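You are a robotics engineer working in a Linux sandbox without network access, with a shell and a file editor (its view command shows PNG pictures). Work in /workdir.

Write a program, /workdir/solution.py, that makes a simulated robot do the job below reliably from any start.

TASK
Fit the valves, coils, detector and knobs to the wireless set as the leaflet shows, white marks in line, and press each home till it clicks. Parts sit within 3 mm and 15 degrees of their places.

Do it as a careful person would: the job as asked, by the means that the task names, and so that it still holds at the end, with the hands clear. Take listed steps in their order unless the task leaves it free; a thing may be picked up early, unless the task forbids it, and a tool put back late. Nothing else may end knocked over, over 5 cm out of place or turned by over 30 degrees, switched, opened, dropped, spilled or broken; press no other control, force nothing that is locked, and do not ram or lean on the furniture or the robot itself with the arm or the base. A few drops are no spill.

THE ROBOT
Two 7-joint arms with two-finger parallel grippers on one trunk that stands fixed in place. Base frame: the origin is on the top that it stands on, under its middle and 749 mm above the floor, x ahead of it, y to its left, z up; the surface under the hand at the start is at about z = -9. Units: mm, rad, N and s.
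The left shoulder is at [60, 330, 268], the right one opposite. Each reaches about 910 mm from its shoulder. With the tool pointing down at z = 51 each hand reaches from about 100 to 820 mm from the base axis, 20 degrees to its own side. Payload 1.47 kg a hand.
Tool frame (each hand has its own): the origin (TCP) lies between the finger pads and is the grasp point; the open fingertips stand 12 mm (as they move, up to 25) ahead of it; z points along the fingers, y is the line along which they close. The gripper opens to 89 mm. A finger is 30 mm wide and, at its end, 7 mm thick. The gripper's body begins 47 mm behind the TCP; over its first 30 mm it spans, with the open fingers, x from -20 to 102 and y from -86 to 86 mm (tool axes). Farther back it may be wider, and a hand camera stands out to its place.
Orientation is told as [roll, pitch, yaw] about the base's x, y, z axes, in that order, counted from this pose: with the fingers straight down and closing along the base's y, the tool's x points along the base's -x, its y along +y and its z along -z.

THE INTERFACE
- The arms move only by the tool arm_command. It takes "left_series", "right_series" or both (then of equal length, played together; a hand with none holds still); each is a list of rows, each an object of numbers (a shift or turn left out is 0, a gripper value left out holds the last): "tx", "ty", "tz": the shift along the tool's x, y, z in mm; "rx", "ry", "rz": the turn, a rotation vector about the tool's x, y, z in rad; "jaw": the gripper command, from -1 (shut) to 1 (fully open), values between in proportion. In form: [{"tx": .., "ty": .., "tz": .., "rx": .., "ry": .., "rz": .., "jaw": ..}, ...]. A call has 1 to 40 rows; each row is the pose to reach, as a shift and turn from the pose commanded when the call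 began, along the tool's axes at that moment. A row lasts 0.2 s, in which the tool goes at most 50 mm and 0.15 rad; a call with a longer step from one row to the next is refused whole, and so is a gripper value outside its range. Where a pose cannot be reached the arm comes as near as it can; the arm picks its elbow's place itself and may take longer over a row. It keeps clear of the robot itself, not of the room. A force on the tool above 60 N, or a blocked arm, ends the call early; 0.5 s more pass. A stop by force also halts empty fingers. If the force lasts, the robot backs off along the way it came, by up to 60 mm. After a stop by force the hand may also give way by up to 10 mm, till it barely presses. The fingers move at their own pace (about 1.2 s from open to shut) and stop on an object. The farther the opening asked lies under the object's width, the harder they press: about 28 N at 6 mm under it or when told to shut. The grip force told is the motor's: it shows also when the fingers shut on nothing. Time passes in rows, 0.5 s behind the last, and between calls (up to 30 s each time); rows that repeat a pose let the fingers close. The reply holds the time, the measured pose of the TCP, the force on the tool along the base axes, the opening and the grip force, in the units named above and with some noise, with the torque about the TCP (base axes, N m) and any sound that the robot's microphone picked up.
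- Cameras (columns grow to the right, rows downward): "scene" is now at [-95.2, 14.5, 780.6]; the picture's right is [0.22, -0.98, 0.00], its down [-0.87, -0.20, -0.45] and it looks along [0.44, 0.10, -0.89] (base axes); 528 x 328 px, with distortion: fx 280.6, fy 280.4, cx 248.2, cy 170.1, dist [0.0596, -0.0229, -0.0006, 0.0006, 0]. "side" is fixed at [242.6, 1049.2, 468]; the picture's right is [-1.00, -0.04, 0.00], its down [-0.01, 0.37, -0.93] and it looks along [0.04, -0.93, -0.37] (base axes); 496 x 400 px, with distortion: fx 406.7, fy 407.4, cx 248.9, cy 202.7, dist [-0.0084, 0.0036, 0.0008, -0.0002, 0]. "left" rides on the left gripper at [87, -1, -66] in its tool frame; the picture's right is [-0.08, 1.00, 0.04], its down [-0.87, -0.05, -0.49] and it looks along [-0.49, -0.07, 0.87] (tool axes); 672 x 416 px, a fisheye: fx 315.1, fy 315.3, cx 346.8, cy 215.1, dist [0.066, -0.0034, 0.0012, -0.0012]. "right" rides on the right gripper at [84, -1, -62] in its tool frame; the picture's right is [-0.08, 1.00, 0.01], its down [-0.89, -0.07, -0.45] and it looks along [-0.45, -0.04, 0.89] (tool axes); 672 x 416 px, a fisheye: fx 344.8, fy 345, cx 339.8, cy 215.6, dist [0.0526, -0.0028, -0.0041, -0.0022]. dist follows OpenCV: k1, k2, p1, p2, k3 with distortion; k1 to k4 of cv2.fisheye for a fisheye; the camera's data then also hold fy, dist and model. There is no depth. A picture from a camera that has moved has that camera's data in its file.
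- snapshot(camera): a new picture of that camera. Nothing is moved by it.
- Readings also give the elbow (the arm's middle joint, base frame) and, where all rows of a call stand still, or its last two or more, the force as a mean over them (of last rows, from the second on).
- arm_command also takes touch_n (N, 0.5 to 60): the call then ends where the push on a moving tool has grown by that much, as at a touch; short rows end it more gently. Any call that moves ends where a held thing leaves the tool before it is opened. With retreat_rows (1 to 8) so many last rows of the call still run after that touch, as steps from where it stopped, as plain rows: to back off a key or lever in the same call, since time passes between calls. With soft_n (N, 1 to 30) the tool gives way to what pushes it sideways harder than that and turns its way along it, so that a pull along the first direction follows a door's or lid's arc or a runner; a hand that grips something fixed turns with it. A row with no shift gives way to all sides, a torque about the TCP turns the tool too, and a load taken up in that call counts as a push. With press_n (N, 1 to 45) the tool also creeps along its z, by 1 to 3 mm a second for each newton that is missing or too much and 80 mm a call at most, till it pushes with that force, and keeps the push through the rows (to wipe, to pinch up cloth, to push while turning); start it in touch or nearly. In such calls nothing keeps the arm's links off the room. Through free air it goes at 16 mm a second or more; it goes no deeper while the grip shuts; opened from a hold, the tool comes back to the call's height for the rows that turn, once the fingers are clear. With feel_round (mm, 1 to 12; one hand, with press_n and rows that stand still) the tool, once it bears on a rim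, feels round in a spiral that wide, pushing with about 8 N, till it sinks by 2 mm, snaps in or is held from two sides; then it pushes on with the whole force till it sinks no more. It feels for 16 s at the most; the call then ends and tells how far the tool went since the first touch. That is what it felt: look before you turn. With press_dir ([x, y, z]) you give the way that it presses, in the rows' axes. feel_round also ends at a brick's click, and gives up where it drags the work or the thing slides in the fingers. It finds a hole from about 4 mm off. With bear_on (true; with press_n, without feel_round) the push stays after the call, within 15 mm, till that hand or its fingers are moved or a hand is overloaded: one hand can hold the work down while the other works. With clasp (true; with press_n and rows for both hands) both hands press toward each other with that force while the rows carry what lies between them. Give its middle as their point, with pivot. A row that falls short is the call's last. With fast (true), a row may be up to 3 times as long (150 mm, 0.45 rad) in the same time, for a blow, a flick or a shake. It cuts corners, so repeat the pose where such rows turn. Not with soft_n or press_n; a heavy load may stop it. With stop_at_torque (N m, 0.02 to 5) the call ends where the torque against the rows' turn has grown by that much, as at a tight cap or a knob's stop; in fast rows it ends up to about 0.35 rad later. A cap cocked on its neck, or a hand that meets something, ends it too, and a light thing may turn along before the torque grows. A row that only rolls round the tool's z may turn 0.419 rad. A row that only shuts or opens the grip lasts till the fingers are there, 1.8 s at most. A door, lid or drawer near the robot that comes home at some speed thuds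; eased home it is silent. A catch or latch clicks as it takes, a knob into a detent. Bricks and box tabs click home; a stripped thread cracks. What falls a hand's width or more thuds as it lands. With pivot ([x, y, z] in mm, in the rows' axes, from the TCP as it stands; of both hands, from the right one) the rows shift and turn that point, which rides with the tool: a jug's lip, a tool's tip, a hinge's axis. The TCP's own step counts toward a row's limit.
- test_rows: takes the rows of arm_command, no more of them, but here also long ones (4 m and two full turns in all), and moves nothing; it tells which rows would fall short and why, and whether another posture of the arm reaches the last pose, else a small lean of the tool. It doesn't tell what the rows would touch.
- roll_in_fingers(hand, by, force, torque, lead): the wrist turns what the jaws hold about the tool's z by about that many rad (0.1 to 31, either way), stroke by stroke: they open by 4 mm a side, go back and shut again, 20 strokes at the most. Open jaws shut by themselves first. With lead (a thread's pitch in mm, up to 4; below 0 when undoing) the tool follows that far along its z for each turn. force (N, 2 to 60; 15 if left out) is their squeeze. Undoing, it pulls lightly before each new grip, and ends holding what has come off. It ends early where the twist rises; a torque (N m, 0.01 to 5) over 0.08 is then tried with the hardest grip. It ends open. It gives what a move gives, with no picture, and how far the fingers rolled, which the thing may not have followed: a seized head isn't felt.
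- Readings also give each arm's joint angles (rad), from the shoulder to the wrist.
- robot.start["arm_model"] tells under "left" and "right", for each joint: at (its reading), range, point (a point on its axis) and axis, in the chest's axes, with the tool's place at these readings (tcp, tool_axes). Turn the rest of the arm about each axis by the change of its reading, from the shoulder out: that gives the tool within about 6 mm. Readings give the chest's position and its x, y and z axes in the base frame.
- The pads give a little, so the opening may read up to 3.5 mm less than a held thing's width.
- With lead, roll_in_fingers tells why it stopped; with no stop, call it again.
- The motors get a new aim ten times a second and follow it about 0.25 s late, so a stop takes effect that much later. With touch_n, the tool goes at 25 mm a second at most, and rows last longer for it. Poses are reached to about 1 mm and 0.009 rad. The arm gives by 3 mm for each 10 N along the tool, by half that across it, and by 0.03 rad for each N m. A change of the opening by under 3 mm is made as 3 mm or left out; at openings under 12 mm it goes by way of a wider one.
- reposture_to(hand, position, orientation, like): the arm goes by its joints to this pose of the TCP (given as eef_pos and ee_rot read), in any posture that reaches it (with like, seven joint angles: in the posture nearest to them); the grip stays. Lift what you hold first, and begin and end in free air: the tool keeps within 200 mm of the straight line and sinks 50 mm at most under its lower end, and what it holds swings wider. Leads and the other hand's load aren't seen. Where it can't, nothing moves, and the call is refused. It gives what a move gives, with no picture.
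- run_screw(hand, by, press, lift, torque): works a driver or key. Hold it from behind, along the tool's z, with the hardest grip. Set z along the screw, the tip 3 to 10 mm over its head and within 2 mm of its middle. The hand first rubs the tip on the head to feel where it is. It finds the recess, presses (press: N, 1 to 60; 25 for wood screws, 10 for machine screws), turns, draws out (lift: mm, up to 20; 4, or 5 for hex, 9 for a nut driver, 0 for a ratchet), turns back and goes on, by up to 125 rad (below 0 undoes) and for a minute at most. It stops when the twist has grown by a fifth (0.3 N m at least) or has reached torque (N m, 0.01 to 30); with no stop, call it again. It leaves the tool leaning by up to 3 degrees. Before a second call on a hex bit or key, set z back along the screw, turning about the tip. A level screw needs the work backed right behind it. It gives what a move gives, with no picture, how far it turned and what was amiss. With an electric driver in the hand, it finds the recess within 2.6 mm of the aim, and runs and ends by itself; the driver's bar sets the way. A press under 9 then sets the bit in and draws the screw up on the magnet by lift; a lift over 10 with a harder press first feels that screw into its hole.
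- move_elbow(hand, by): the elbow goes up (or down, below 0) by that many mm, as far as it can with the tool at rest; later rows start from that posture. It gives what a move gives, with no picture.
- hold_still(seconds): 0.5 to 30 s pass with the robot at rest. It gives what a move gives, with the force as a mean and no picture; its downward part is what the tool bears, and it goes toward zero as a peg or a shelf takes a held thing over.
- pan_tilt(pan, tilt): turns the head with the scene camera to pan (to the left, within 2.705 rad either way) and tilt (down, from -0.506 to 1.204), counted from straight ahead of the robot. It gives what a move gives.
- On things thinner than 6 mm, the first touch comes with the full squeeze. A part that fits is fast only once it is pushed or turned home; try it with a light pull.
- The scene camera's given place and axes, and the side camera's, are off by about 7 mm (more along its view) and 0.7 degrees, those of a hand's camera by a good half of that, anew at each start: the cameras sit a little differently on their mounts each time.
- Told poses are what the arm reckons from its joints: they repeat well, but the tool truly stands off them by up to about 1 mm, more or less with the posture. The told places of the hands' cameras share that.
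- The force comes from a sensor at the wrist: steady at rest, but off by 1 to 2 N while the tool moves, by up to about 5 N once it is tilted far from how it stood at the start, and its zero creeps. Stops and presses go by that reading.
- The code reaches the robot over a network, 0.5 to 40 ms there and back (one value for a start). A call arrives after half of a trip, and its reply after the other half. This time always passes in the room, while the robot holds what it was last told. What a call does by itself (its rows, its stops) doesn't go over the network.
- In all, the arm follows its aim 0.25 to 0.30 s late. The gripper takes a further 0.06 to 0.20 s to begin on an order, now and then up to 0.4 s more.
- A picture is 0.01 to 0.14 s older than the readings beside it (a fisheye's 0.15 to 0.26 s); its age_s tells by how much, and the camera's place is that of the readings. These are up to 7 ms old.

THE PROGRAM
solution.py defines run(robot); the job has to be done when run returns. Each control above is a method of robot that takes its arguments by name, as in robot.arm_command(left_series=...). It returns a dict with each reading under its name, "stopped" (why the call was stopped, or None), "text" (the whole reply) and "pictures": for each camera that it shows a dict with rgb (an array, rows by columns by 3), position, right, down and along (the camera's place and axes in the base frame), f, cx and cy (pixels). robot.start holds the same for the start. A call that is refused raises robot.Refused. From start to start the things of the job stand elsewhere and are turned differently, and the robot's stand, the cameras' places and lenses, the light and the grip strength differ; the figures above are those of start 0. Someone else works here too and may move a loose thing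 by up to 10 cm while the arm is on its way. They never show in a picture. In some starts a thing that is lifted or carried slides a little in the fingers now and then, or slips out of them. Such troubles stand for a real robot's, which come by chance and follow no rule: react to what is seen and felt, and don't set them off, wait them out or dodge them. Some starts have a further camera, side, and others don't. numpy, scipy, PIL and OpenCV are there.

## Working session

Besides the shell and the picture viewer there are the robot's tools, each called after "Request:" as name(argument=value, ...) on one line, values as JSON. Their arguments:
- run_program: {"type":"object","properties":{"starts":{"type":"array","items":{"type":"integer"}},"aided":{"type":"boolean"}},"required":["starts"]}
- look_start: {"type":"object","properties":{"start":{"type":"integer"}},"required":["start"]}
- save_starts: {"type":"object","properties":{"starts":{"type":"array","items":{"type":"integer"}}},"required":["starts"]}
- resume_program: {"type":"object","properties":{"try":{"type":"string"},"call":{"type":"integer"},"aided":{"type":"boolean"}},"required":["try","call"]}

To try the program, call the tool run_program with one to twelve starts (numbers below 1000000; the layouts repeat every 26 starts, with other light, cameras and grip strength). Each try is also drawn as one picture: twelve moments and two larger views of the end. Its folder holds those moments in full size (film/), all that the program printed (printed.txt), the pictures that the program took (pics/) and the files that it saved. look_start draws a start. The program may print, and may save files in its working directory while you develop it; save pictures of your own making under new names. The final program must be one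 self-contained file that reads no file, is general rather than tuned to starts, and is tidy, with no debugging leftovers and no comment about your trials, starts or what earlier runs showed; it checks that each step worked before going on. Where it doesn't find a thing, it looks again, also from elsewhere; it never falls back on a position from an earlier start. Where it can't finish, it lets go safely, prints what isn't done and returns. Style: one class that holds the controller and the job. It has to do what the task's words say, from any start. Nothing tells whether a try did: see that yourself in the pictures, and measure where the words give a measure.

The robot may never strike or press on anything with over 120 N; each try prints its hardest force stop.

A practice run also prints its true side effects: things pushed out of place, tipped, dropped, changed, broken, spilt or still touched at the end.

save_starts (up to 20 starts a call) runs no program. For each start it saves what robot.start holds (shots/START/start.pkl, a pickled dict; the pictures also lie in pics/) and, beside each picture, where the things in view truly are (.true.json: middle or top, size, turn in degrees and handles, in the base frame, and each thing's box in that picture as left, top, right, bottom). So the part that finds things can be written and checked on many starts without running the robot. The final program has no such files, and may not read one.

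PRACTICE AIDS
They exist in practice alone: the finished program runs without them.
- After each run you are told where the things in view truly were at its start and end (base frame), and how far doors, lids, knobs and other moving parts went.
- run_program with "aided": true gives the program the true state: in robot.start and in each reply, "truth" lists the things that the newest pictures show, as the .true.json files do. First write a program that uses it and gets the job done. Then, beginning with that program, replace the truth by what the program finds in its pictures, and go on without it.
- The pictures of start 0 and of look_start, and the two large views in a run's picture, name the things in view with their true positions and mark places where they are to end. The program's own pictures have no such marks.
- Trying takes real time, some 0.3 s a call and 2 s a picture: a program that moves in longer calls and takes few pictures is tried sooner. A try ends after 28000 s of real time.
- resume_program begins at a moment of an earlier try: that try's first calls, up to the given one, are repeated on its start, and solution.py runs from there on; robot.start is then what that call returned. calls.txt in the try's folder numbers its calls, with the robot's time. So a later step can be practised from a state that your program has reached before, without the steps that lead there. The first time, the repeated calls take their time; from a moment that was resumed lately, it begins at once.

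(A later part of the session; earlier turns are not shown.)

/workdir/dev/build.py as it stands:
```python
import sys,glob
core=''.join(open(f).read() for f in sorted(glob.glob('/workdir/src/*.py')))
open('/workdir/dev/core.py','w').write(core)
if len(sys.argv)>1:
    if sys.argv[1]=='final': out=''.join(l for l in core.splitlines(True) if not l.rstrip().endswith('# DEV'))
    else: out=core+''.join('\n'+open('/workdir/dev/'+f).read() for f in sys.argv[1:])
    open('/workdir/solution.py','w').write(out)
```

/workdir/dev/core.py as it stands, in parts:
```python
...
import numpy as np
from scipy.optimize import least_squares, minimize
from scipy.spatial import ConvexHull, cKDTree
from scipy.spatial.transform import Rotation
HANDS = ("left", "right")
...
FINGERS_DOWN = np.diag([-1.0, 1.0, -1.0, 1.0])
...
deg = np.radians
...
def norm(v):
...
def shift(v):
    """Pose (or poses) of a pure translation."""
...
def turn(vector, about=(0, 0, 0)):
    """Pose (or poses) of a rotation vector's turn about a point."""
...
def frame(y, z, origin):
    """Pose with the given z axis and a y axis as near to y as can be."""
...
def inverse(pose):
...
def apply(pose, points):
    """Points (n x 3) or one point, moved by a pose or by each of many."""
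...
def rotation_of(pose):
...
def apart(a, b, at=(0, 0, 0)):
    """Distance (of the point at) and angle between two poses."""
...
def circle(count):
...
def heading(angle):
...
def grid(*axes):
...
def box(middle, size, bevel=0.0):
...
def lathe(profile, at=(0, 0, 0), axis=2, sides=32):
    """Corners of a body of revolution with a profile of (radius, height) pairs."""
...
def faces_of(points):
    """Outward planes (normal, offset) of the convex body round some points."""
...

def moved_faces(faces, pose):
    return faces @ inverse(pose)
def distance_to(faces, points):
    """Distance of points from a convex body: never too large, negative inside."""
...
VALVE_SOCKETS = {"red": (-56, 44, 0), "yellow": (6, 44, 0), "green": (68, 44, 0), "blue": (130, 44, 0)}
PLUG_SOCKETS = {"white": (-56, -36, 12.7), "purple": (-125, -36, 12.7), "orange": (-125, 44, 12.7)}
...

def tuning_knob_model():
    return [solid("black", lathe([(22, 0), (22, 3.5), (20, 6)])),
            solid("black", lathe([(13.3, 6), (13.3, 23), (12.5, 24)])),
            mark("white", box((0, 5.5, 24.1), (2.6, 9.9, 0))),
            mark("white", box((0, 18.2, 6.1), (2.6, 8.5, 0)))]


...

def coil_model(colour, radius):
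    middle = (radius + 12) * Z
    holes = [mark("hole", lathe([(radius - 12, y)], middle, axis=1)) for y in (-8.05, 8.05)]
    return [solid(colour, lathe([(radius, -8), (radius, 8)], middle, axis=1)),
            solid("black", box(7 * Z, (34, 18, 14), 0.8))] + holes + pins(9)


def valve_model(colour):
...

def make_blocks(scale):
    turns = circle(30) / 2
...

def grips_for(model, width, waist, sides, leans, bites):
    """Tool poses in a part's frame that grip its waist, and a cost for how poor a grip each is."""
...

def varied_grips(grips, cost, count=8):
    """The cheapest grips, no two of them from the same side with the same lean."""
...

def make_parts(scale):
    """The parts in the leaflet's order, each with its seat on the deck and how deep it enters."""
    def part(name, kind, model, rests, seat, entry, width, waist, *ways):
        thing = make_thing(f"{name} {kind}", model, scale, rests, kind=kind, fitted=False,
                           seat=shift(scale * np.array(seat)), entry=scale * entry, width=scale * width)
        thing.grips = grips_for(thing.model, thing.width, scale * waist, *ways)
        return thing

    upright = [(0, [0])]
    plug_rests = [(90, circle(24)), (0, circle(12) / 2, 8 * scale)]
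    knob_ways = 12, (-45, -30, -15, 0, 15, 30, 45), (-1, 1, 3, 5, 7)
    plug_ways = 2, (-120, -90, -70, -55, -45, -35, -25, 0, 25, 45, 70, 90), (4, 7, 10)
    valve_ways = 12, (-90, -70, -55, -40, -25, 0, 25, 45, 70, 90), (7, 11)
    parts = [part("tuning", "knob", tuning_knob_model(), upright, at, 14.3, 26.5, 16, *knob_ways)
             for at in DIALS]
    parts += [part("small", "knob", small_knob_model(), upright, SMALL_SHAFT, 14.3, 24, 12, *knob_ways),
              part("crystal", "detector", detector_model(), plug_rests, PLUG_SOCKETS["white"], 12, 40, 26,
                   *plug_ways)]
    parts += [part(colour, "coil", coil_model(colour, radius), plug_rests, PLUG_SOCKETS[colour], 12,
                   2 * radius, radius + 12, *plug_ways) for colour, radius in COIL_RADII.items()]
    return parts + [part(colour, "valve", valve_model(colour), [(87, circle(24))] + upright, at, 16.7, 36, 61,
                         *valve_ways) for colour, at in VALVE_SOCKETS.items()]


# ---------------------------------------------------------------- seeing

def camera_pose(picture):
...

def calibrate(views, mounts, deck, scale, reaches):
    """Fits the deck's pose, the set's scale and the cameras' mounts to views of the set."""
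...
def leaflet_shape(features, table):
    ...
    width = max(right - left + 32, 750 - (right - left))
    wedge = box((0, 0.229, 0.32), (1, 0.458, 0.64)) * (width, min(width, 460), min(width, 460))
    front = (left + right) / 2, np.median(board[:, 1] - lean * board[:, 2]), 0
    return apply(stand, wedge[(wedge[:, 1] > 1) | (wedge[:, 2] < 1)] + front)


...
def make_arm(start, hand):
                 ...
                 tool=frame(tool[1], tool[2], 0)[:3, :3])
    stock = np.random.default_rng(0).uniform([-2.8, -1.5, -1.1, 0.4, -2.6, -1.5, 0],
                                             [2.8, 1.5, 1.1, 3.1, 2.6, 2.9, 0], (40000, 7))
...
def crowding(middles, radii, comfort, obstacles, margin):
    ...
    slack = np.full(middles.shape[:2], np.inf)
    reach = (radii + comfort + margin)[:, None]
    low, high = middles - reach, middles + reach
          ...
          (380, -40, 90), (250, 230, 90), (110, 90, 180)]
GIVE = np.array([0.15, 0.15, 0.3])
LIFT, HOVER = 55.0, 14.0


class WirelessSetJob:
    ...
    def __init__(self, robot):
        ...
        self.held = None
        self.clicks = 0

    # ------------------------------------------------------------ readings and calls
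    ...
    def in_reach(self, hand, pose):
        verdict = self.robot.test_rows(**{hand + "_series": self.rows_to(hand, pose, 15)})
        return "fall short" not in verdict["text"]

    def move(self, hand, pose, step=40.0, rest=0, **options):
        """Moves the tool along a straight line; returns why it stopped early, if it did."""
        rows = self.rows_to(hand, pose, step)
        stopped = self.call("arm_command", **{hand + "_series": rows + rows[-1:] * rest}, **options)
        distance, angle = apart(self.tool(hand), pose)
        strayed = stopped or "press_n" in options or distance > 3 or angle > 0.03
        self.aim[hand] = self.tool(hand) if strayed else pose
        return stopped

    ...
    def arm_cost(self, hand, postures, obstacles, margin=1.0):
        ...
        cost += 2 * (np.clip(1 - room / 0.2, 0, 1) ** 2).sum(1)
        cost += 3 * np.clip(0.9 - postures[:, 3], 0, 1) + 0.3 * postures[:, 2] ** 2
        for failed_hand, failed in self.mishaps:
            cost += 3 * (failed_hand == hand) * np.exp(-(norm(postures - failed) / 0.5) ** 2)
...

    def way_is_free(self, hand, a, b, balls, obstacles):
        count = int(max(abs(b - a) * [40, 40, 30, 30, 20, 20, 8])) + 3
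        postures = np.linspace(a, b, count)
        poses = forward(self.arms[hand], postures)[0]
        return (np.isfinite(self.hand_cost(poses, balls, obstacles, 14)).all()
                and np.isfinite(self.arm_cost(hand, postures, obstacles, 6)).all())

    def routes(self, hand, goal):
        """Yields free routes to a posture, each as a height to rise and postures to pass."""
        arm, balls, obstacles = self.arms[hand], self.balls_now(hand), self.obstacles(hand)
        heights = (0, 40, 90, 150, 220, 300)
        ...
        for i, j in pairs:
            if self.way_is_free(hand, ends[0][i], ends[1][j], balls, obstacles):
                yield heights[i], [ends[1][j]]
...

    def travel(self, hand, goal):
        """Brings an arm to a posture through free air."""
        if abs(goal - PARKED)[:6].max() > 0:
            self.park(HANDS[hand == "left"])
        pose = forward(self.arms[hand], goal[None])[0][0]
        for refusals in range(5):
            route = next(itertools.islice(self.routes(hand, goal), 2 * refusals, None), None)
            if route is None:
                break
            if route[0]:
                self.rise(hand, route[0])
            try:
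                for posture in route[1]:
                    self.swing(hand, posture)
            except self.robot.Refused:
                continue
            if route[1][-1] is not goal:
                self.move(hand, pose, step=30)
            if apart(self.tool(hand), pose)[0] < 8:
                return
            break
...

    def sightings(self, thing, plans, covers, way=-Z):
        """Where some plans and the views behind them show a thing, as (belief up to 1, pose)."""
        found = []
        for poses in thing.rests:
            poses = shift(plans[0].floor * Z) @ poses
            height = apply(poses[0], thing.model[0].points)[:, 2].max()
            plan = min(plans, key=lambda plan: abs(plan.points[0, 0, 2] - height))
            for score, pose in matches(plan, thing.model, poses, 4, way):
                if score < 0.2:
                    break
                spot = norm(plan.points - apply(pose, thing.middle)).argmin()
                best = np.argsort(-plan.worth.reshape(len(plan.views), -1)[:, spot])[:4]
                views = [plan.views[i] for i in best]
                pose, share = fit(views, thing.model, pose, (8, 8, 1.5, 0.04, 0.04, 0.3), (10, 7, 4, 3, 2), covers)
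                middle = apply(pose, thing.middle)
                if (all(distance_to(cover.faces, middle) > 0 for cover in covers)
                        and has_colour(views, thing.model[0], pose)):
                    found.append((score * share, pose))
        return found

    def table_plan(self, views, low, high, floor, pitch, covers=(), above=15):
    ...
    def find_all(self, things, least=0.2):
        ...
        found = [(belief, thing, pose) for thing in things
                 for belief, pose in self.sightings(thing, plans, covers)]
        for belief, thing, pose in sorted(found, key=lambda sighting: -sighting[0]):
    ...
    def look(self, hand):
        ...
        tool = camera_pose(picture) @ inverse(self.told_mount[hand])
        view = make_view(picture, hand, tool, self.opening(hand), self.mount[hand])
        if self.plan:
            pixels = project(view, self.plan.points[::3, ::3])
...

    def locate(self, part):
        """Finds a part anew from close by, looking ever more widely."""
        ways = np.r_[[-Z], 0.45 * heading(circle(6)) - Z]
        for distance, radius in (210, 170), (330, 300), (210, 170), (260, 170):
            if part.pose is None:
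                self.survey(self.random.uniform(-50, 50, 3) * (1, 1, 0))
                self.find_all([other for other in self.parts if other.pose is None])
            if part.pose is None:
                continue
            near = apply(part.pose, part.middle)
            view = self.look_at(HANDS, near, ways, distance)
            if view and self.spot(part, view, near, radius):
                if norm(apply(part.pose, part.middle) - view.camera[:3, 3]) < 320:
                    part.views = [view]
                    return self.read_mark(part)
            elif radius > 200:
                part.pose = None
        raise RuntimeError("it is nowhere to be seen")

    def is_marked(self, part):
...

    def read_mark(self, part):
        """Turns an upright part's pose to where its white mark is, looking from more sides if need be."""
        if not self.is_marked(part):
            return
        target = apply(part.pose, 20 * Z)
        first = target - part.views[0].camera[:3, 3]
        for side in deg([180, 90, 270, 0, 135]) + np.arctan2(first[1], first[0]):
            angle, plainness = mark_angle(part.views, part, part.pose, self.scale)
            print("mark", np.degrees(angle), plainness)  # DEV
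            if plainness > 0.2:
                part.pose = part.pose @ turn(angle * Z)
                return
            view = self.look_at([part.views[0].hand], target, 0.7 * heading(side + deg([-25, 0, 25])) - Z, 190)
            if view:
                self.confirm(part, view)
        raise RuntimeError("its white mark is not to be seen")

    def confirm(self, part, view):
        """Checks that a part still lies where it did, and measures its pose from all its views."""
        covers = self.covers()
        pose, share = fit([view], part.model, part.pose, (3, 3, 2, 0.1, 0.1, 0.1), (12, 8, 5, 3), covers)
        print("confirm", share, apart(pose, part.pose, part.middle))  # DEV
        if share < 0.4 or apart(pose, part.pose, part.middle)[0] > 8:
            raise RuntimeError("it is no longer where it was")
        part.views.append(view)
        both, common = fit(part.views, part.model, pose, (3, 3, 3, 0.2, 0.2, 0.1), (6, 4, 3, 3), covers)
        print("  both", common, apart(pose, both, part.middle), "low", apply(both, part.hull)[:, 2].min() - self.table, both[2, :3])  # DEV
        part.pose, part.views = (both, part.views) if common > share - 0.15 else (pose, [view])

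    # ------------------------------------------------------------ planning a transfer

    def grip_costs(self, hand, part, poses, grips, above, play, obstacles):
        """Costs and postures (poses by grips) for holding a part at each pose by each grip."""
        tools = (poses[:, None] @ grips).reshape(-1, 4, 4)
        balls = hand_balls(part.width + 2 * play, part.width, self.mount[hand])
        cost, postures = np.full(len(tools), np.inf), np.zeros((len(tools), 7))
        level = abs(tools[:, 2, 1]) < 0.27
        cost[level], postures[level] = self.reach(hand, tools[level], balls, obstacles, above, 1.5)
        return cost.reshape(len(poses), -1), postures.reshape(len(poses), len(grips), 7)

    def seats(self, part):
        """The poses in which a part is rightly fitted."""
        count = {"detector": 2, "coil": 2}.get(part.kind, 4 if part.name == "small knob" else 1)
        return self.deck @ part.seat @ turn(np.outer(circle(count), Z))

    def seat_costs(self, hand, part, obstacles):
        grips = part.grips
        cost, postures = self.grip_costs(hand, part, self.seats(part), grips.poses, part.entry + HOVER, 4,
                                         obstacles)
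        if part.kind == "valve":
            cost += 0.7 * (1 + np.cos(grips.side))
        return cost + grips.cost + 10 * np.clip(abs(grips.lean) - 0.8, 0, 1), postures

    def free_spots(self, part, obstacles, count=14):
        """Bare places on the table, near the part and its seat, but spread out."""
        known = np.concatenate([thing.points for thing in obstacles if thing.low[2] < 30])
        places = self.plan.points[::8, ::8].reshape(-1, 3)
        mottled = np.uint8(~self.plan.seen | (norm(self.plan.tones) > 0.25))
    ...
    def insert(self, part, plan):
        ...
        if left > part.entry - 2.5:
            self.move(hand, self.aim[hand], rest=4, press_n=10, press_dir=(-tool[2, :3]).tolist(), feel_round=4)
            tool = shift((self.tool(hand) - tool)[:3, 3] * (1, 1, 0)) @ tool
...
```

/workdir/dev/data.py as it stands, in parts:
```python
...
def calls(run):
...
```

```bash
cd /workdir/dev && cat > t16.py <<'E'
from data import *
ims=[];lab=[]
for arg in sys.argv[1:]:
    s,ns=arg.split(':'); run=rundir(s); D=load(run); V={v.n:v for v in D.views}
    for tag,n,hand,tool,cam,name,guess,pose,deck,scale in dumps(run):
        if str(n) in ns.split(',') or any(name.startswith(x) and tag=='grip' for x in ns.split(',')):
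            v=V[n]; v.camera=cam; p=[p for p in make_parts(scale) if p.name==name][0]
            im=overlay(v,[(p.model,guess if pose is None else pose)],2); f=min(320/max(im.shape[:2]),1.5); ims.append(cv2.resize(im,None,fx=f,fy=f)); lab.append(f'{s} {n}')
mont(ims[:16],4,'/workdir/v/a.png',1,lab)
E
python3 t16.py 011_start111:crystal,purple 011_start116:small,tuning
```

```text
(no output)
```

View /workdir/v/a.png

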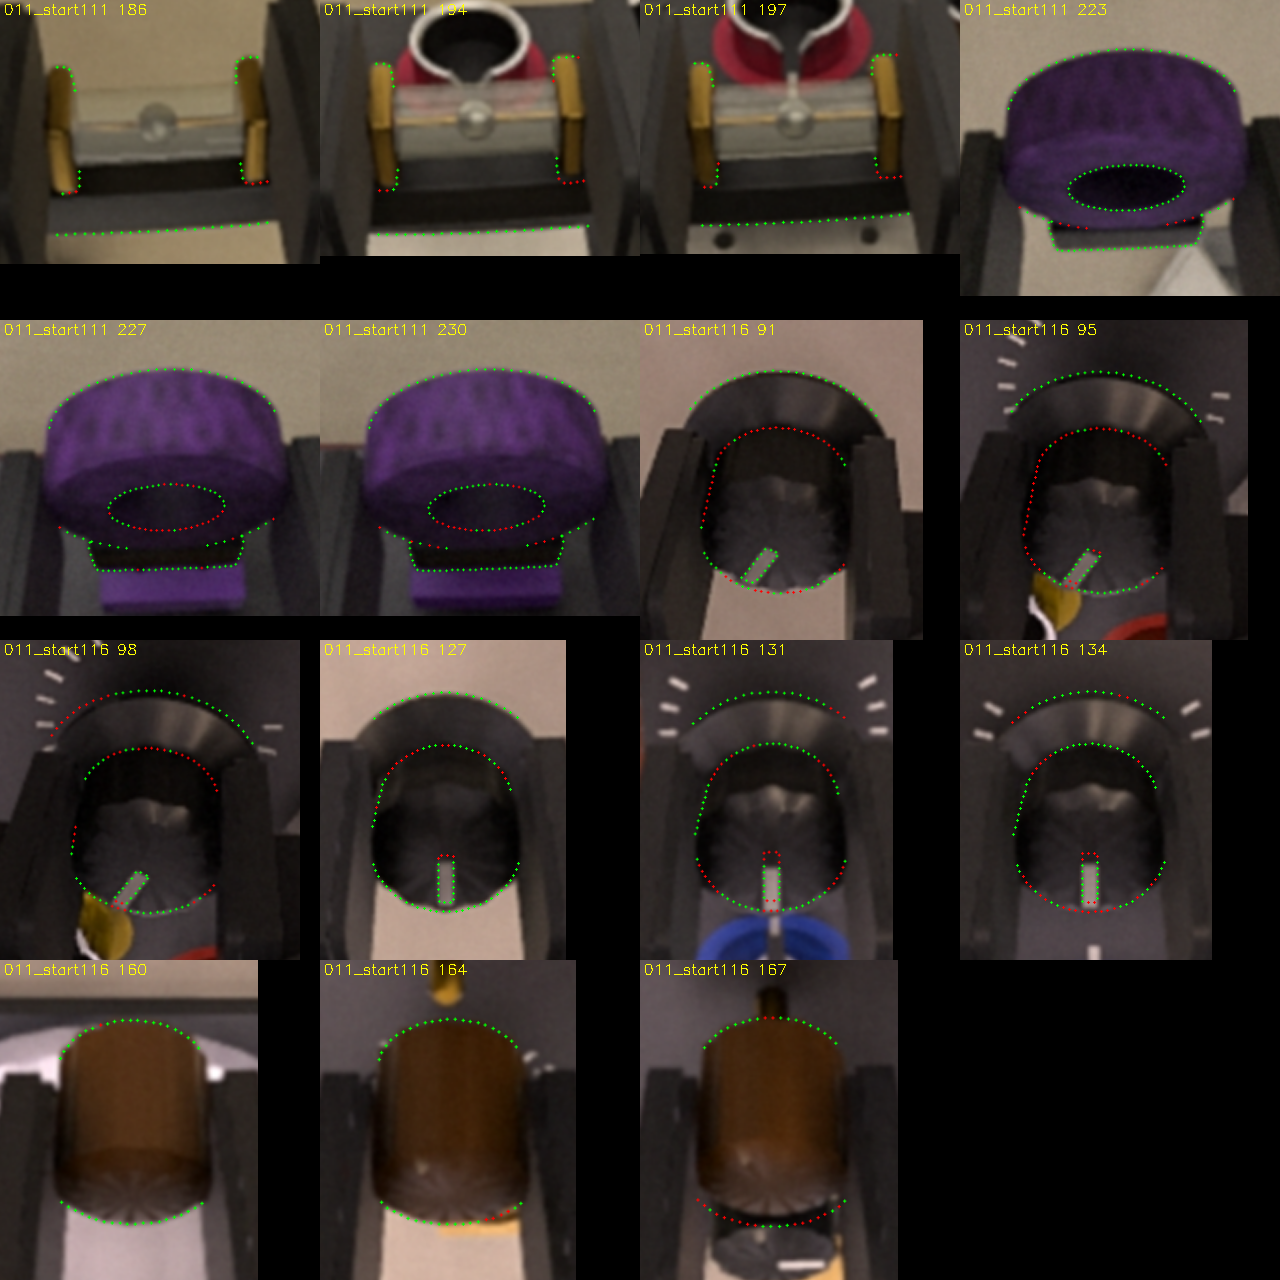

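```bash
cd /workdir
cd dev; python3 - <<'E'
from data import *
for s in ('011_start111','011_start106'):
  for n,kw,r in calls(rundir(s)):
    if isinstance(r,dict) and r.get('heard') and ('feel_round' in kw or 'thud' in str(r['heard'])): print(repr(r['heard']),repr(r['stopped']),r.get('left_mean force'))
  if isinstance(r,dict): print('heard' in r)
E
```

```text
'snap' 'stopped in row 5 (right hand): it sank and bears again, or is held from two sides; the commanded pose is now the measured one' [-0.16, -0.17, 0.21]
False
'thud' None [0.51, 1.3, 0.21]
'thud, thud' None [0.44, 0.64, -1.2]
'snap' 'stopped in row 5 (right hand): it sank and bears again, or is held from two sides; the commanded pose is now the measured one' [1.02, -0.29, -0.64]
'snap' 'stopped in row 5 (left hand): it sank and bears again, or is held from two sides; the commanded pose is now the measured one' [-0.08, -0.69, 6.05]
False
```

```bash
cd /workdir/dev && python3 - <<'E'
from data import *
arms,R=pickle.load(open('rep.pk','rb'))
for s,i,h,a,b,c,o in R:
    if (s,i) in (('116',475),('106',1694),('116',567),('116',573)):
        P,pl,ax=forward(arms[h],np.array([a,b])); print(s,i,h,a,b,'\n  tcp',P[:,:3,3].round().tolist(),'elbow',pl[:,3].round().tolist(),'wrist',pl[:,5].round().tolist())
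print(arms['left'].limits)
E
W=200 ./lg.sh 116 "x" 0 0 >/dev/null; grep -A3 -B3 "#475 " ../runs/011_start116/log.txt | cut -c1-120; grep -h "fall short\|would meet" ../runs/0*/log.txt ../runs/0*/printed.txt 2>/dev/null | cut -c1-420 | head -5
```

```text
106 1694 left [ 1.12  0.31 -0.01  2.27  1.51  0.7  -2.26] [ 1.12  0.27 -0.11  2.1   0.64  1.26  0.66] 
  tcp [[196.0, -173.0, 80.0], [168.0, -76.0, 117.0]] elbow [[120.0, 205.0, 531.0], [121.0, 217.0, 537.0]] wrist [[231.0, -18.0, 284.0], [281.0, -30.0, 345.0]]
116 475 left [-0.67 -0.34  0.38  2.09 -0.25  1.26  1.29] [ 0.8  -0.98 -0.2   1.91 -1.07  1.64  0.93] 
  tcp [[443.0, 496.0, 345.0], [345.0, 465.0, 639.0]] elbow [[32.0, 284.0, 561.0], [-84.0, 491.0, 473.0]] wrist [[368.0, 388.0, 567.0], [121.0, 381.0, 736.0]]
116 567 right [ 2.03 -0.47 -0.12  2.06  1.76 -0.55 -0.67] [ 1.7  -0.35 -0.48  1.72  0.99  0.53 -0.17] 
  tcp [[108.0, 145.0, 572.0], [248.0, 177.0, 701.0]] elbow [[103.0, -404.0, 553.0], [91.0, -382.0, 560.0]] wrist [[-10.0, -79.0, 622.0], [213.0, -79.0, 688.0]]
116 573 right [ 2.06 -0.51 -0.2   2.54  1.02 -0.61  0.14] [ 0.95 -0.66  0.39  2.56  0.19  1.54  1.95] 
  tcp [[108.0, 145.0, 472.0], [88.0, -116.0, 223.0]] elbow [[115.0, -411.0, 549.0], [-38.0, -433.0, 530.0]] wrist [[1.0, -90.0, 465.0], [77.0, -105.0, 481.0]]
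[[-3.05 -2.02 -3.05 -0.05 -3.05 -1.66 -3.05]
 [ 3.05  2.06  3.05  3.16  3.05  3.11  3.05]]
  #472 look_at/travel/swing l t654.8 p[442.6, 495.5, 344.4] F[0.1, 0.0, 0.2] w59.6 g0.0  stops so far: 6, the hardest at
  #473 survey/look_at/look l t655.8 p[442.6, 495.5, 344.6] F[0.1, -0.1, 0.3] w59.6 g0.0 {'seconds': 0.5} stops so far: 6
  #474 survey/look_at/look snap left
  #475 travel/swing/swing l t661.5 p[344.6, 464.7, 638.8] F[0.2, 0.0, 0.3] w59.6 g0.1  stops so far: 6, the hardest at 6
  #476 look_at/travel/swing l t666.8 p[655.9, 366.3, 339.9] F[0.5, -0.2, 0.3] w59.6 g0.2  stops so far: 6, the hardest a
  #477 survey/look_at/look l t667.8 p[655.7, 366.6, 340.3] F[0.4, -0.2, 0.2] w59.6 g0.0 {'seconds': 0.5} stops so far: 6
  #478 survey/look_at/look snap left
  #67 go/travel/move r t80.4 p[272.4, 92.4, 220.5] F[-0.7, -0.8, 0.5] w88.9 g0.0  right hand out of reach, approached as far as the arm can: row 2 (row 2: the arm would meet the other arm; short by 15.0 mm and 0.0 rad)
  #688 travel/rise/move r t958.4 p[216.5, 206.5, 169.8] F[0.0, 0.9, -0.3] w34.8 g0.1  right hand out of reach, approached as far as the arm can: row 1 (row 1: the arm would meet the other arm; short by 20.0 mm and 0.0 rad)
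  #691 travel/rise/move r t959.3 p[216.3, 206.6, 169.8] F[0.0, 0.7, 0.1] w34.8 g0.0  right hand out of reach, approached as far as the arm can: row 1 (row 1: the arm would meet the other arm; short by 30.0 mm and 0.0 rad)
  #694 let_go/rise/move r t961.4 p[216.3, 206.6, 169.8] F[0.1, 0.9, -0.3] w46.8 g0.0  right hand out of reach, approached as far as the arm can: row 1 (row 1: the arm would meet the other arm; short by 11.0 mm and 0.0 rad)
  #702 travel/rise/move r t969.5 p[148.5, 200.5, 192.1] F[0.5, 0.1, -0.6] w34.8 g0.1  right hand out of reach, approached as far as the arm can: row 1 (row 1: the arm would meet the other arm; short by 23.0 mm and 0.0 rad)sed: -e expression #1, char 4: invalid usage of line address 0
```

```bash
cd /workdir/dev && python3 - <<'E'
from ed import *
sub('from scipy.optimize import least_squares, minimize\n','')
swap('moved_faces','''def roll_pitch_yaw(pose):
    yaw = np.arctan2(pose[1, 0], pose[0, 0])
    rest = turn(-yaw * Z) @ pose
    return np.r_[np.arctan2(-rest[1, 2], rest[1, 1]), np.arctan2(-rest[2, 0], rest[0, 0]), yaw]
''')
# things
swap('grips_for','''def grips_for(model, width, waist, sides, leans, bites, twists=(0,)):
    """Tool poses in a part's frame that grip its waist, and a cost for how poor a grip each is."""
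    side, lean, twist, bite, slide = grid(circle(sides), deg(leans), deg(twists), bites,
                                          (-10, -5, 0, 5, 10)).T[..., None]
    tip = tip_ahead(width)
    poses = (turn(side * Z) @ shift(waist * Z) @ turn(twist * Y) @ turn(lean * X) @ frame(X, -Z, 0)
             @ shift(slide * X + (bite - tip) * Z))
    pads = grid(np.linspace(-15, 15, 7), (-width / 2 - 2, width / 2 + 2), tip - np.arange(0, 30, 5))
    palm = grid((-18, 0, 18), (-20, 0, 20), [-45])
    points = apply(poses, np.r_[pads, palm])
    free = np.all([distance_to(faces_of(piece.points), points).min(1) > 1.5 for piece in model], 0)
    cost = 0.004 * slide ** 2 + 0.03 * (max(bites) - bite) ** 2 + abs(twist)
    return Record(poses=poses[free], cost=cost[free, 0])


def fingertip_poses():
    """Tool poses in which the shut fingertips touch the origin from above."""
    leans = turn(deg(grid((0, -20, 20), (0, -20, 20, -40, 40), [0])))
    poses = (frame(heading(circle(12)), -Z, 0)[:, None] @ leans).reshape(-1, 4, 4)
    return poses @ shift(np.sign(poses[:, 2, :3].round(2)) * (15, 7, tip_ahead(0)))
''')
swap('varied_grips','''def varied(grips, cost, count=10):
    """Indices of the cheapest grips, no two of them turned alike."""
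    order = np.argsort(cost)[:np.isfinite(cost).sum()]
    first = np.unique((20 * grips[order, :3, :3]).round().astype(int), axis=0, return_index=True)[1]
    return order[np.sort(first)[:count]]
''')
swap('make_parts','''def make_parts(scale):
    """The parts in the leaflet's order, each with its seat on the deck and how deep it enters."""
    def part(name, model, rests, seat, entry, width, waist, *ways):
        kind = name.split()[1]
        thing = make_thing(name, model, scale, rests, kind=kind, seat=shift(scale * np.array(seat)),
                           entry=scale * entry, width=scale * width, fitted=False, moves=0, misses=0,
                           marked=kind == "valve" or name == "tuning knob")
        thing.grips = grips_for(thing.model, thing.width, scale * waist, *ways)
        return thing

    upright = [(0, [0])]
    plug_rests = [(90, circle(24)), (0, circle(12) / 2, 8 * scale)]
    knob_ways = 12, (-45, -30, -15, 0, 15, 30, 45), (-1, 1, 3, 5, 7)
    plug_ways = 2, (-120, -90, -70, -55, -45, -35, -25, 0, 25, 55, 70, 90, 120), (4, 7, 10)
    valve_ways = 24, (-115, -90, -70, -55, -40, -25, 0, 25, 45, 70, 90, 115), (3, 7, 11)
    parts = [part("tuning knob", tuning_knob_model(), upright, at + Z, 13.3, 27, 16, *knob_ways)
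             for at in DIALS]
    parts += [part("small knob", small_knob_model(), upright, SMALL_SHAFT + Z, 13.3, 24, 14, *knob_ways),
              part("crystal detector", detector_model(), plug_rests, PLUG_SOCKETS["white"], 12, 40, 26,
                   *plug_ways)]
    parts += [part(colour + " coil", coil_model(colour, radius), plug_rests, PLUG_SOCKETS[colour], 12,
                   2 * radius, radius + 12, *plug_ways, (0, -25, 25, -50, 50))
              for colour, radius in COIL_RADII.items()]
    return parts + [part(colour + " valve", valve_model(colour), [(87, circle(24))] + upright, at, 16.7,
                         36, 61, *valve_ways) for colour, at in VALVE_SOCKETS.items()]
''')
swap('tuning_knob_model','''def tuning_knob_model():
    return [solid("black", lathe([(22, 0), (22, 3), (20.5, 4.6), (14, 5.7)])),
            solid("black", lathe([(13.6, 5.5), (13.6, 23), (12.8, 24)])),
            mark("white", box((0, 6, 24.2), (2.6, 9.5, 0))),
            mark("white", box((0, 18.2, 5.6), (2.6, 8.1, 0)))]
''')
swap('coil_model','''def coil_model(colour, radius):
    middle, half = (radius + 12) * Z, 6 + radius / 15
    ring = [(radius - 0.6, -half), (radius, 1 - half), (radius, half - 1), (radius - 0.6, half)]
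    holes = [mark("hole", lathe([(radius - 12, 1.01 * y)], middle, axis=1)) for y in (-half, half)]
    return [solid(colour, lathe(ring, middle, axis=1)),
            solid("black", box(7 * Z, (34, 18, 14), 0.8))] + holes + pins(9)
''')
sub('''    wedge = box((0, 0.229, 0.32), (1, 0.458, 0.64)) * (width, min(width, 460), min(width, 460))
    front = (left + right) / 2, np.median(board[:, 1] - lean * board[:, 2]), 0
    return apply(stand, wedge[(wedge[:, 1] > 1) | (wedge[:, 2] < 1)] + front)
''','''    wedge = [(x, y, z) for x in (-width / 2, width / 2)
             for y, z in ((0, 0), (300 * lean, 300), (205, 300), (205, 0))]
    return apply(stand @ shift(((left + right) / 2, np.median(board[:, 1] - lean * board[:, 2]), 0)), wedge)
''')
sub('[-2.8, -1.5, -1.1, 0.4, -2.6, -1.5, 0]','[-2.8, -1.0, -1.1, 0.4, -2.6, -1.5, 0]')
sub('reach = (radii + comfort + margin)[:, None]','reach = (radii + comfort + np.max(margin))[:, None]')
sub('''GIVE = np.array([0.15, 0.15, 0.3])
LIFT, HOVER = 55.0, 14.0
''','''LIFT, HOVER, PLAY = 55.0, 12.0, 4.5
''')
# motion
sub('''        self.clicks = 0
''','')
swap('.call','''    def force(self, hand):
        return np.array(self.reading.get(hand + "_mean force", self.reading[hand + "_contact_force"]))

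    def call(self, control, **arguments):
        """Uses a control, keeps its readings and listens; returns why it stopped early, if it did."""
        self.reading = getattr(self.robot, control)(**arguments)
        hands = np.array([self.tool(hand) for hand in HANDS])
        for sound in self.reading.get("heard", "").split(", "):
            home = sound in ("snap", "click")
            parts = [part for part in self.parts if part.fitted != home]
            if parts and (home or sound == "pop"):
                min(parts, key=lambda part: norm((self.deck @ part.seat - hands)[:, :2, 3]).min()).fitted = home
        return self.reading["stopped"]
''')
swap('.rows_to','''    def series(self, hand, poses):
        change = inverse(self.aim[hand]) @ poses
        rows = np.c_[change[:, :3, 3], rotation_of(change)].tolist()
        return {hand + "_series": [dict(zip(("tx", "ty", "tz", "rx", "ry", "rz"), row)) for row in rows]}
''')
swap('.in_reach','''    def follow(self, hand, poses, **options):
        """Leads the tool through some poses; returns why it stopped early, if it did."""
        stopped = self.call("arm_command", **self.series(hand, poses), **options)
        distance, angle = apart(self.tool(hand), poses[-1])
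        strayed = max(distance, 100 * angle) > 3 + 0.5 * norm(self.force(hand))
        self.aim[hand] = self.tool(hand) if stopped or strayed or "press_n" in options else poses[-1]
        return stopped
''')
swap('.move','''    def move(self, hand, pose, step=40.0, rest=0, **options):
        """Moves the tool along a straight line and lets it rest there for so many rows."""
        change = inverse(self.aim[hand]) @ pose
        way, rotation = change[:3, 3], rotation_of(change)
        count = int(min(max(norm(way) / step, norm(rotation) / 0.12), 34)) + 1
        done = np.minimum(np.arange(1, count + rest + 1) / count, 1)[:, None]
        return self.follow(hand, self.aim[hand] @ shift(done * way) @ turn(done * rotation), **options)
''')
sub('''        cost += 3 * np.clip(0.9 - postures[:, 3], 0, 1) + 0.3 * postures[:, 2] ** 2
''','''        cost += 3 * np.clip([-0.7, 0.9, 0.4] - postures[:, 1::2], 0, 0.8).sum(1)
        cost += 0.3 * postures[:, 2] ** 2
        shoulder = self.arms[HANDS[hand == "left"]].points[1]
        gap = norm(apply(tool, np.outer(range(-270, -50, 30), Z)) - shoulder).min(1)
        cost += np.where(gap < 140, np.inf, np.clip(190 - gap, 0, 50) / 15)
''')
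swap('.way_is_free','''    def way_is_free(self, hand, a, b, balls, obstacles):
        """Whether the arm keeps clear between two postures, and well clear away from its ends."""
        postures = np.linspace(a, b, int(max(abs(b - a) * [40, 40, 30, 30, 20, 20, 8])) + 3)
        poses = forward(self.arms[hand], postures)[0]
        gone = norm(postures[:, None] - [a, b]).min(1)
        margin = np.minimum(14 + 70 * gone, 38)
        return (poses[:, 2, 3].max() < 580
                and np.isfinite(self.hand_cost(poses, balls, obstacles, margin)).all()
                and np.isfinite(self.arm_cost(hand, postures, obstacles, margin / 2)).all())
''')
swap('.swing','''    def glide(self, hand, goal):
        """Leads the tool along the way that it takes when the joints go evenly to a posture."""
        start = self.posture(hand)
        poses = forward(self.arms[hand], np.linspace(start, goal, int(abs(goal - start).sum() / 0.04) + 2))[0]
        for stretch in np.array_split(poses, len(poses) // 40 + 1):
            if "short by" in self.robot.test_rows(**self.series(hand, stretch))["text"]:
                return None
            stopped = self.follow(hand, stretch)
            if stopped:
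                return stopped
        return None

    def swing(self, hand, goal):
        """Goes to a posture in hops in which the tool goes nearly straight; tells if it got there."""
        postures = np.linspace(self.posture(hand), goal, 13)
        poses = forward(self.arms[hand], postures)[0]
        path = poses[:, :3, 3]
        bulge = norm(path - np.linspace(path[0], path[-1], 13)).max()
        if bulge > 110 or path[:, 2].min() < path[[0, -1], 2].min() - 30:
            if not self.swing(hand, postures[6]):
                return False
        try:
            stopped = self.call("reposture_to", hand=hand, position=path[-1].tolist(), like=goal.tolist(),
                                orientation=roll_pitch_yaw(poses[-1] @ FINGERS_DOWN).tolist())
        except self.robot.Refused:
            stopped = self.glide(hand, goal)
        self.aim[hand] = self.tool(hand)
        if stopped:
            raise RuntimeError(f"the {hand} arm {stopped}")
        return apart(self.tool(hand), poses[-1], 100 * X)[0] < 10
''')
swap('.travel','''    def travel(self, hand, goal):
        """Brings an arm to a posture through free air."""
        if abs(goal - PARKED)[:6].max() > 0:
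            self.park(HANDS[hand == "left"])
        pose = forward(self.arms[hand], goal[None])[0][0]
        for failures in range(4):
            height, postures = next(itertools.islice(self.routes(hand, goal), 2 * failures, None), (0, []))
            if not postures:
                break
            if height:
                self.rise(hand, height)
            if all(self.swing(hand, posture) for posture in postures):
                if postures[-1] is not goal:
                    self.move(hand, pose, step=25)
                if apart(self.tool(hand), pose)[0] < 8:
                    return
                break
        self.mishaps.append((hand, goal))
        raise RuntimeError(f"the {hand} arm finds no way to its goal")
''')
# looking
swap('.sightings','''    def sightings(self, thing, plans, covers, way=-Z):
        """Where some plans and the views behind them show a thing, as (belief up to 1, pose)."""
        guesses = [] if thing.pose is None else [(plans[0], 0.55, thing.pose)]
        for poses in thing.rests:
            poses = shift(plans[0].floor * Z) @ poses
            height = apply(poses[0], thing.model[0].points)[:, 2].max()
            plan = min(plans, key=lambda plan: abs(plan.points[0, 0, 2] - height))
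            guesses += [(plan, *match) for match in matches(plan, thing.model, poses, 4, way) if match[0] > 0.2]
        found = []
        for plan, score, pose in guesses:
            spot = norm(plan.points - apply(pose, thing.middle)).argmin()
            best = np.argsort(-plan.worth.reshape(len(plan.views), -1)[:, spot])[:4]
            views = [plan.views[i] for i in best]
            pose, share = settle(views, thing.model, pose, covers)
            middle = apply(pose, thing.middle)
            if (all(distance_to(cover.faces, middle) > 0 for cover in covers)
                    and has_colour(views, thing.model[0], pose)):
                found.append((score * share, pose))
        return found
''')
sub('''def calibrate(views, mounts''','''def settle(views, model, pose, obstacles):
    """Fits a thing that rests as in a pose, or else lies askew if the views plainly say so."""
    level = fit(views, model, pose, (8, 8, 0.05, 5e-4, 5e-4, 0.3), (11, 7, 4, 3, 2), obstacles)
    if not 0.2 < level[1] < 0.8:
        return level
    askew = fit(views, model, level[0], (4, 4, 3, 0.1, 0.1, 0.2), (7, 4, 3, 2), obstacles)
    return askew if askew[1] > level[1] + 0.12 else level


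def calibrate(views, mounts''')
sub('''        view = make_view(picture, hand, tool, self.opening(hand), self.mount[hand])
''','''        self.aim[hand] = tool
        view = make_view(picture, hand, tool, self.opening(hand), self.mount[hand])
''')
swap('.locate','''    def locate(self, part):
        """Finds a part anew from close by, looking ever more widely."""
        for distance, radius in (210, 170), (330, 300), (210, 170), (260, 170):
            if part.pose is None:
                self.survey(self.random.uniform(-50, 50, 3) * (1, 1, 0))
                self.find_all([other for other in self.parts if other.pose is None])
            if part.pose is None:
                break
            near = apply(part.pose, part.middle)
            slopes = (0.75,) if part.kind == "valve" and stands(part) else (0.1, 0.45)
            view = self.look_at(HANDS, near, np.vstack([slope * heading(circle(6)) - Z for slope in slopes]), distance)
            if view and self.spot(part, view, near, radius):
                if norm(apply(part.pose, part.middle) - view.camera[:3, 3]) < 320:
                    part.views = [view]
                    return
            elif radius > 200:
                part.pose = None
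        raise RuntimeError("it is nowhere to be seen")
''')
swap('.is_marked','')
sub('''def make_blocks(''','''def stands(thing):
    return thing.pose[2, 2] > 0.9


def make_blocks(''')
swap('.read_mark','''    def read_mark(self, part):
        """Turns an upright part's pose to where its white mark is, looking from more sides if need be."""
        target = apply(part.pose, 20 * Z)
        first = target - part.views[0].camera[:3, 3]
        for side in deg([180, 90, 270, 0, 135, 225, 315, 45, 0]) + np.arctan2(first[1], first[0]):
            angle, plainness = mark_angle(part.views, part, part.pose, self.scale)
            print("mark", np.degrees(angle), plainness)  # DEV
            if plainness > 0.2:
                part.pose = part.pose @ turn(angle * Z)
                return
            view = self.look_at(HANDS, target, 0.8 * heading(side + deg([-8, 8])) - Z, 190)
            if view:
                self.confirm(part, view)
        raise RuntimeError("its white mark is not to be seen")
''')
swap('.confirm','''    def confirm(self, part, view):
        """Checks that a part still lies where it did, and measures its pose more closely."""
        covers = self.covers()
        pose, share = settle([view], part.model, part.pose, covers)
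        print("confirm", share, apart(pose, part.pose, part.middle))  # DEV
        if share < 0.35 or apart(pose, part.pose, part.middle)[0] > 10:
            raise RuntimeError("it is no longer where it was")
        part.views.append(view)
        both, common = settle(part.views, part.model, part.pose, covers)
        if common > share - 0.2:
            pose = fit([view], part.model, both, (1, 1, 0.02, 5e-4, 5e-4, 0.02), (5, 3, 3), covers)[0]
        else:
            part.views = [view]
        print("  both", common, apart(pose, both, part.middle), "low", apply(pose, part.hull)[:, 2].min() - self.table, pose[2, :3], off(part, pose))  # DEV
        part.pose = pose

    def follow_set(self, view):
        """Measures where the set stands now; if it has been moved far, looks for it anew."""
        before = self.deck
        covers = [thing for thing in self.covers() if thing.name != "set"]
        covers.append(obstacle("load", apply(view.tool @ self.held.grip, self.held.part.hull)))
        deck, share = max((fit([view], scaled(set_model(), self.scale), before,
                               (3, 3, 0.05, 1e-5, 1e-5, 0.01), reaches, covers)
                           for reaches in ((5, 3, 2), (18, 12, 8, 5, 3, 2))), key=lambda found: found[1])
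        print("deck", share, (deck - self.deck)[:3, 3])  # DEV
        if share > 0.35:
            self.deck = deck
        else:
            self.survey()
            self.find_set()
        change = self.deck @ inverse(before)
        self.furniture = [obstacle("set", apply(change, thing.points)) if thing.name == "set" else thing
                          for thing in self.furniture]
        for part in self.parts:
            if part.fitted:
                part.pose = change @ part.pose
        if share <= 0.35:
            raise RuntimeError("the set is no longer where it was")
        return change
''')
E
cat > ../src/g_plan.py <<'E'

    # ------------------------------------------------------------ planning a transfer

    def grip_costs(self, hand, part, poses, grips, above):
        """Costs and postures (poses by grips) for holding a part at each pose by each grip."""
        tools = (poses[:, None] @ grips).reshape(-1, 4, 4)
        balls = hand_balls(part.width + 2 * PLAY, part.width, self.mount[hand])
        cost, postures = np.full(len(tools), np.inf), np.zeros((len(tools), 7))
        level = (abs(tools[:, 2, 1]) < 0.52) & (tools[:, 2, 2] < 0.1)
        cost[level], postures[level] = self.reach(hand, tools[level], balls, self.obstacles(hand, part), above, 1.5)
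        cost += 12 * tools[:, 2, 1] ** 2
        return cost.reshape(len(poses), len(grips)), postures.reshape(len(poses), len(grips), 7)

    def seats(self, part):
        """The poses in which a part is rightly fitted."""
        count = 1 if part.marked else 4 if part.kind == "knob" else 2
        return self.deck @ part.seat @ turn(np.outer(circle(count), Z))

    def seat_costs(self, hand, part, grips):
        """As grip_costs, for pressing a part home: best from straight above, with its mark in view."""
        cost, postures = self.grip_costs(hand, part, self.seats(part), grips, part.entry + LIFT)
        cost += 3.3 * np.clip(np.arccos(np.clip(-grips[:, 2, 2], -1, 1)) - 0.15, 0, 2)
        if part.kind == "valve":
            cost += 0.8 * (1 + grips[:, 1, 0])
        return cost, postures

    def room(self, part, points):
        """How far points lie from the table's edge and from everything but the part."""
        gaps = [distance_to(thing.faces, points) for thing in self.obstacles("left", part)]
        return np.min(gaps + [-40 - distance_to(self.top, points[..., :2])], 0)

    def free_spots(self, part, count=12):
        """Bare places on the table, near the part and its seat but spread out, and their costs."""
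        known = np.concatenate([thing.points for thing in self.obstacles("left") if thing.low[2] < 30])
        places = self.plan.points[::8, ::8].reshape(-1, 3)
        mottled = np.uint8(~self.plan.seen | (norm(self.plan.tones) > 0.25))
        bare = cv2.distanceTransform(1 - mottled, cv2.DIST_L2, 3)[::8, ::8].ravel() * self.plan.pitch
        among = 50 - distance_to(faces_of(known[:, :2]), places[:, :2])
        room = np.min([bare, among, self.room(part, places)], 0)
        detour = norm(places - part.pose[:3, 3]) + norm(places - self.seats(part)[0, :3, 3])
        cost = np.where(room > 45, detour / 500 + np.clip(110 - room, 0, 99) / 40, np.inf)
        spots, left = [], cost.copy()
        while len(spots) < count and np.isfinite(left.min()):
            spots.append(left.argmin())
            left[norm(places - places[spots[-1]]) < 90] = np.inf
        return places[spots] * (1, 1, 0) + self.table * Z, cost[spots]

    def stopovers(self, part):
        """Poses in which to put a part down on its way, each with the cost of going on from there."""
        spots, spot_cost = self.free_spots(part)
        grips, goals, costs = part.grips, [], []
        for rest in (poses[0] for poses in part.rests if apply(poses[0], part.hull)[:, 2].min() < 1):
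            goals.append((shift(spots)[:, None] @ turn(np.outer(circle(8), Z)) @ rest).reshape(-1, 4, 4))
            onward = np.full(len(goals[-1]), 12.0)
            for hand in HANDS if rest[2, 2] > 0.9 or not part.marked else ():
                tools = shift(self.table * Z) @ rest @ grips.poses
                balls = hand_balls(part.width + 2 * PLAY, part.width, self.mount[hand])
                fitting = np.isfinite(self.hand_cost(tools, balls, [], 1.5)) & (abs(tools[:, 2, 1]) < 0.1)
                seating = self.seat_costs(hand, part, grips.poses[fitting])[0].min(0) + grips.cost[fitting]
                few = varied(grips.poses[fitting], seating)
                taking = self.grip_costs(hand, part, goals[-1], grips.poses[fitting][few], LIFT)[0]
                onward = np.minimum(onward, (taking + seating[few]).min(1, initial=np.inf))
            if part.marked:
                onward = np.repeat(onward.reshape(-1, 8).mean(1), 8)
            costs.append(onward + np.repeat(spot_cost, 8) + 2 + 3 * part.moves)
        return np.concatenate(goals), np.concatenate(costs)

    def holds_on(self, part):
        """For each hand, the grips by which it can take a part (or holds it), their costs and postures."""
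        if self.held:
            return [(self.held.hand, self.held.grip[None], np.zeros(1), self.posture(self.held.hand)[None])]
        found = []
        for hand in HANDS:
            (cost,), (postures,) = self.grip_costs(hand, part, part.pose[None], part.grips.poses, LIFT)
            good = np.isfinite(cost)
            if good.any():
                found.append((hand, part.grips.poses[good], (cost + part.grips.cost)[good], postures[good]))
        return found

    def plan_transfer(self, part):
        """The best way to bring a part to its seat, or else to a spot from which that can be done."""
        def consider(hand, grips, taking, starts, goals, cost, postures, final):
            cost = cost + taking + 0.1 * abs(postures - starts).max(2)
            if cost.size:
                goal, grip = np.unravel_index(cost.argmin(), cost.shape)
                plans.append(Record(cost=cost.min(), hand=hand, grip=grips[grip], over_part=starts[grip],
                                    goal=goals[goal], over_goal=postures[goal, grip], final=final))
                plans[-1].dbg = round(np.degrees(np.arccos(-grips[grip][2, 2].clip(-1, 1)))), round(float(taking[grip]), 1)  # DEV

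        holds, plans = self.holds_on(part), [Record(cost=np.inf)]
        if stands(part) or not part.marked:
            for hold in holds:
                cost, postures = self.seat_costs(hold[0], part, hold[1])
                consider(*hold, self.seats(part), cost + 3 * part.misses ** 2, postures, True)
        if holds and min(plan.cost for plan in plans) > 6:
            goals, onward = self.stopovers(part)
            for hand, grips, taking, starts in holds:
                few = varied(grips, taking + np.clip(grips[:, 2, 2] + 0.7, 0, 1))
                cost, postures = self.grip_costs(hand, part, goals, grips[few], LIFT)
                cost += onward[:, None] + np.clip(grips[few, 2, 2] + 0.7, 0, 1)
                consider(hand, grips[few], taking[few], starts[few], goals, cost, postures, False)
        return min(plans, key=lambda plan: plan.cost)
E
cat > ../src/h_job.py <<'E'

    # ------------------------------------------------------------ handling a part

    def holds(self, hand, part):
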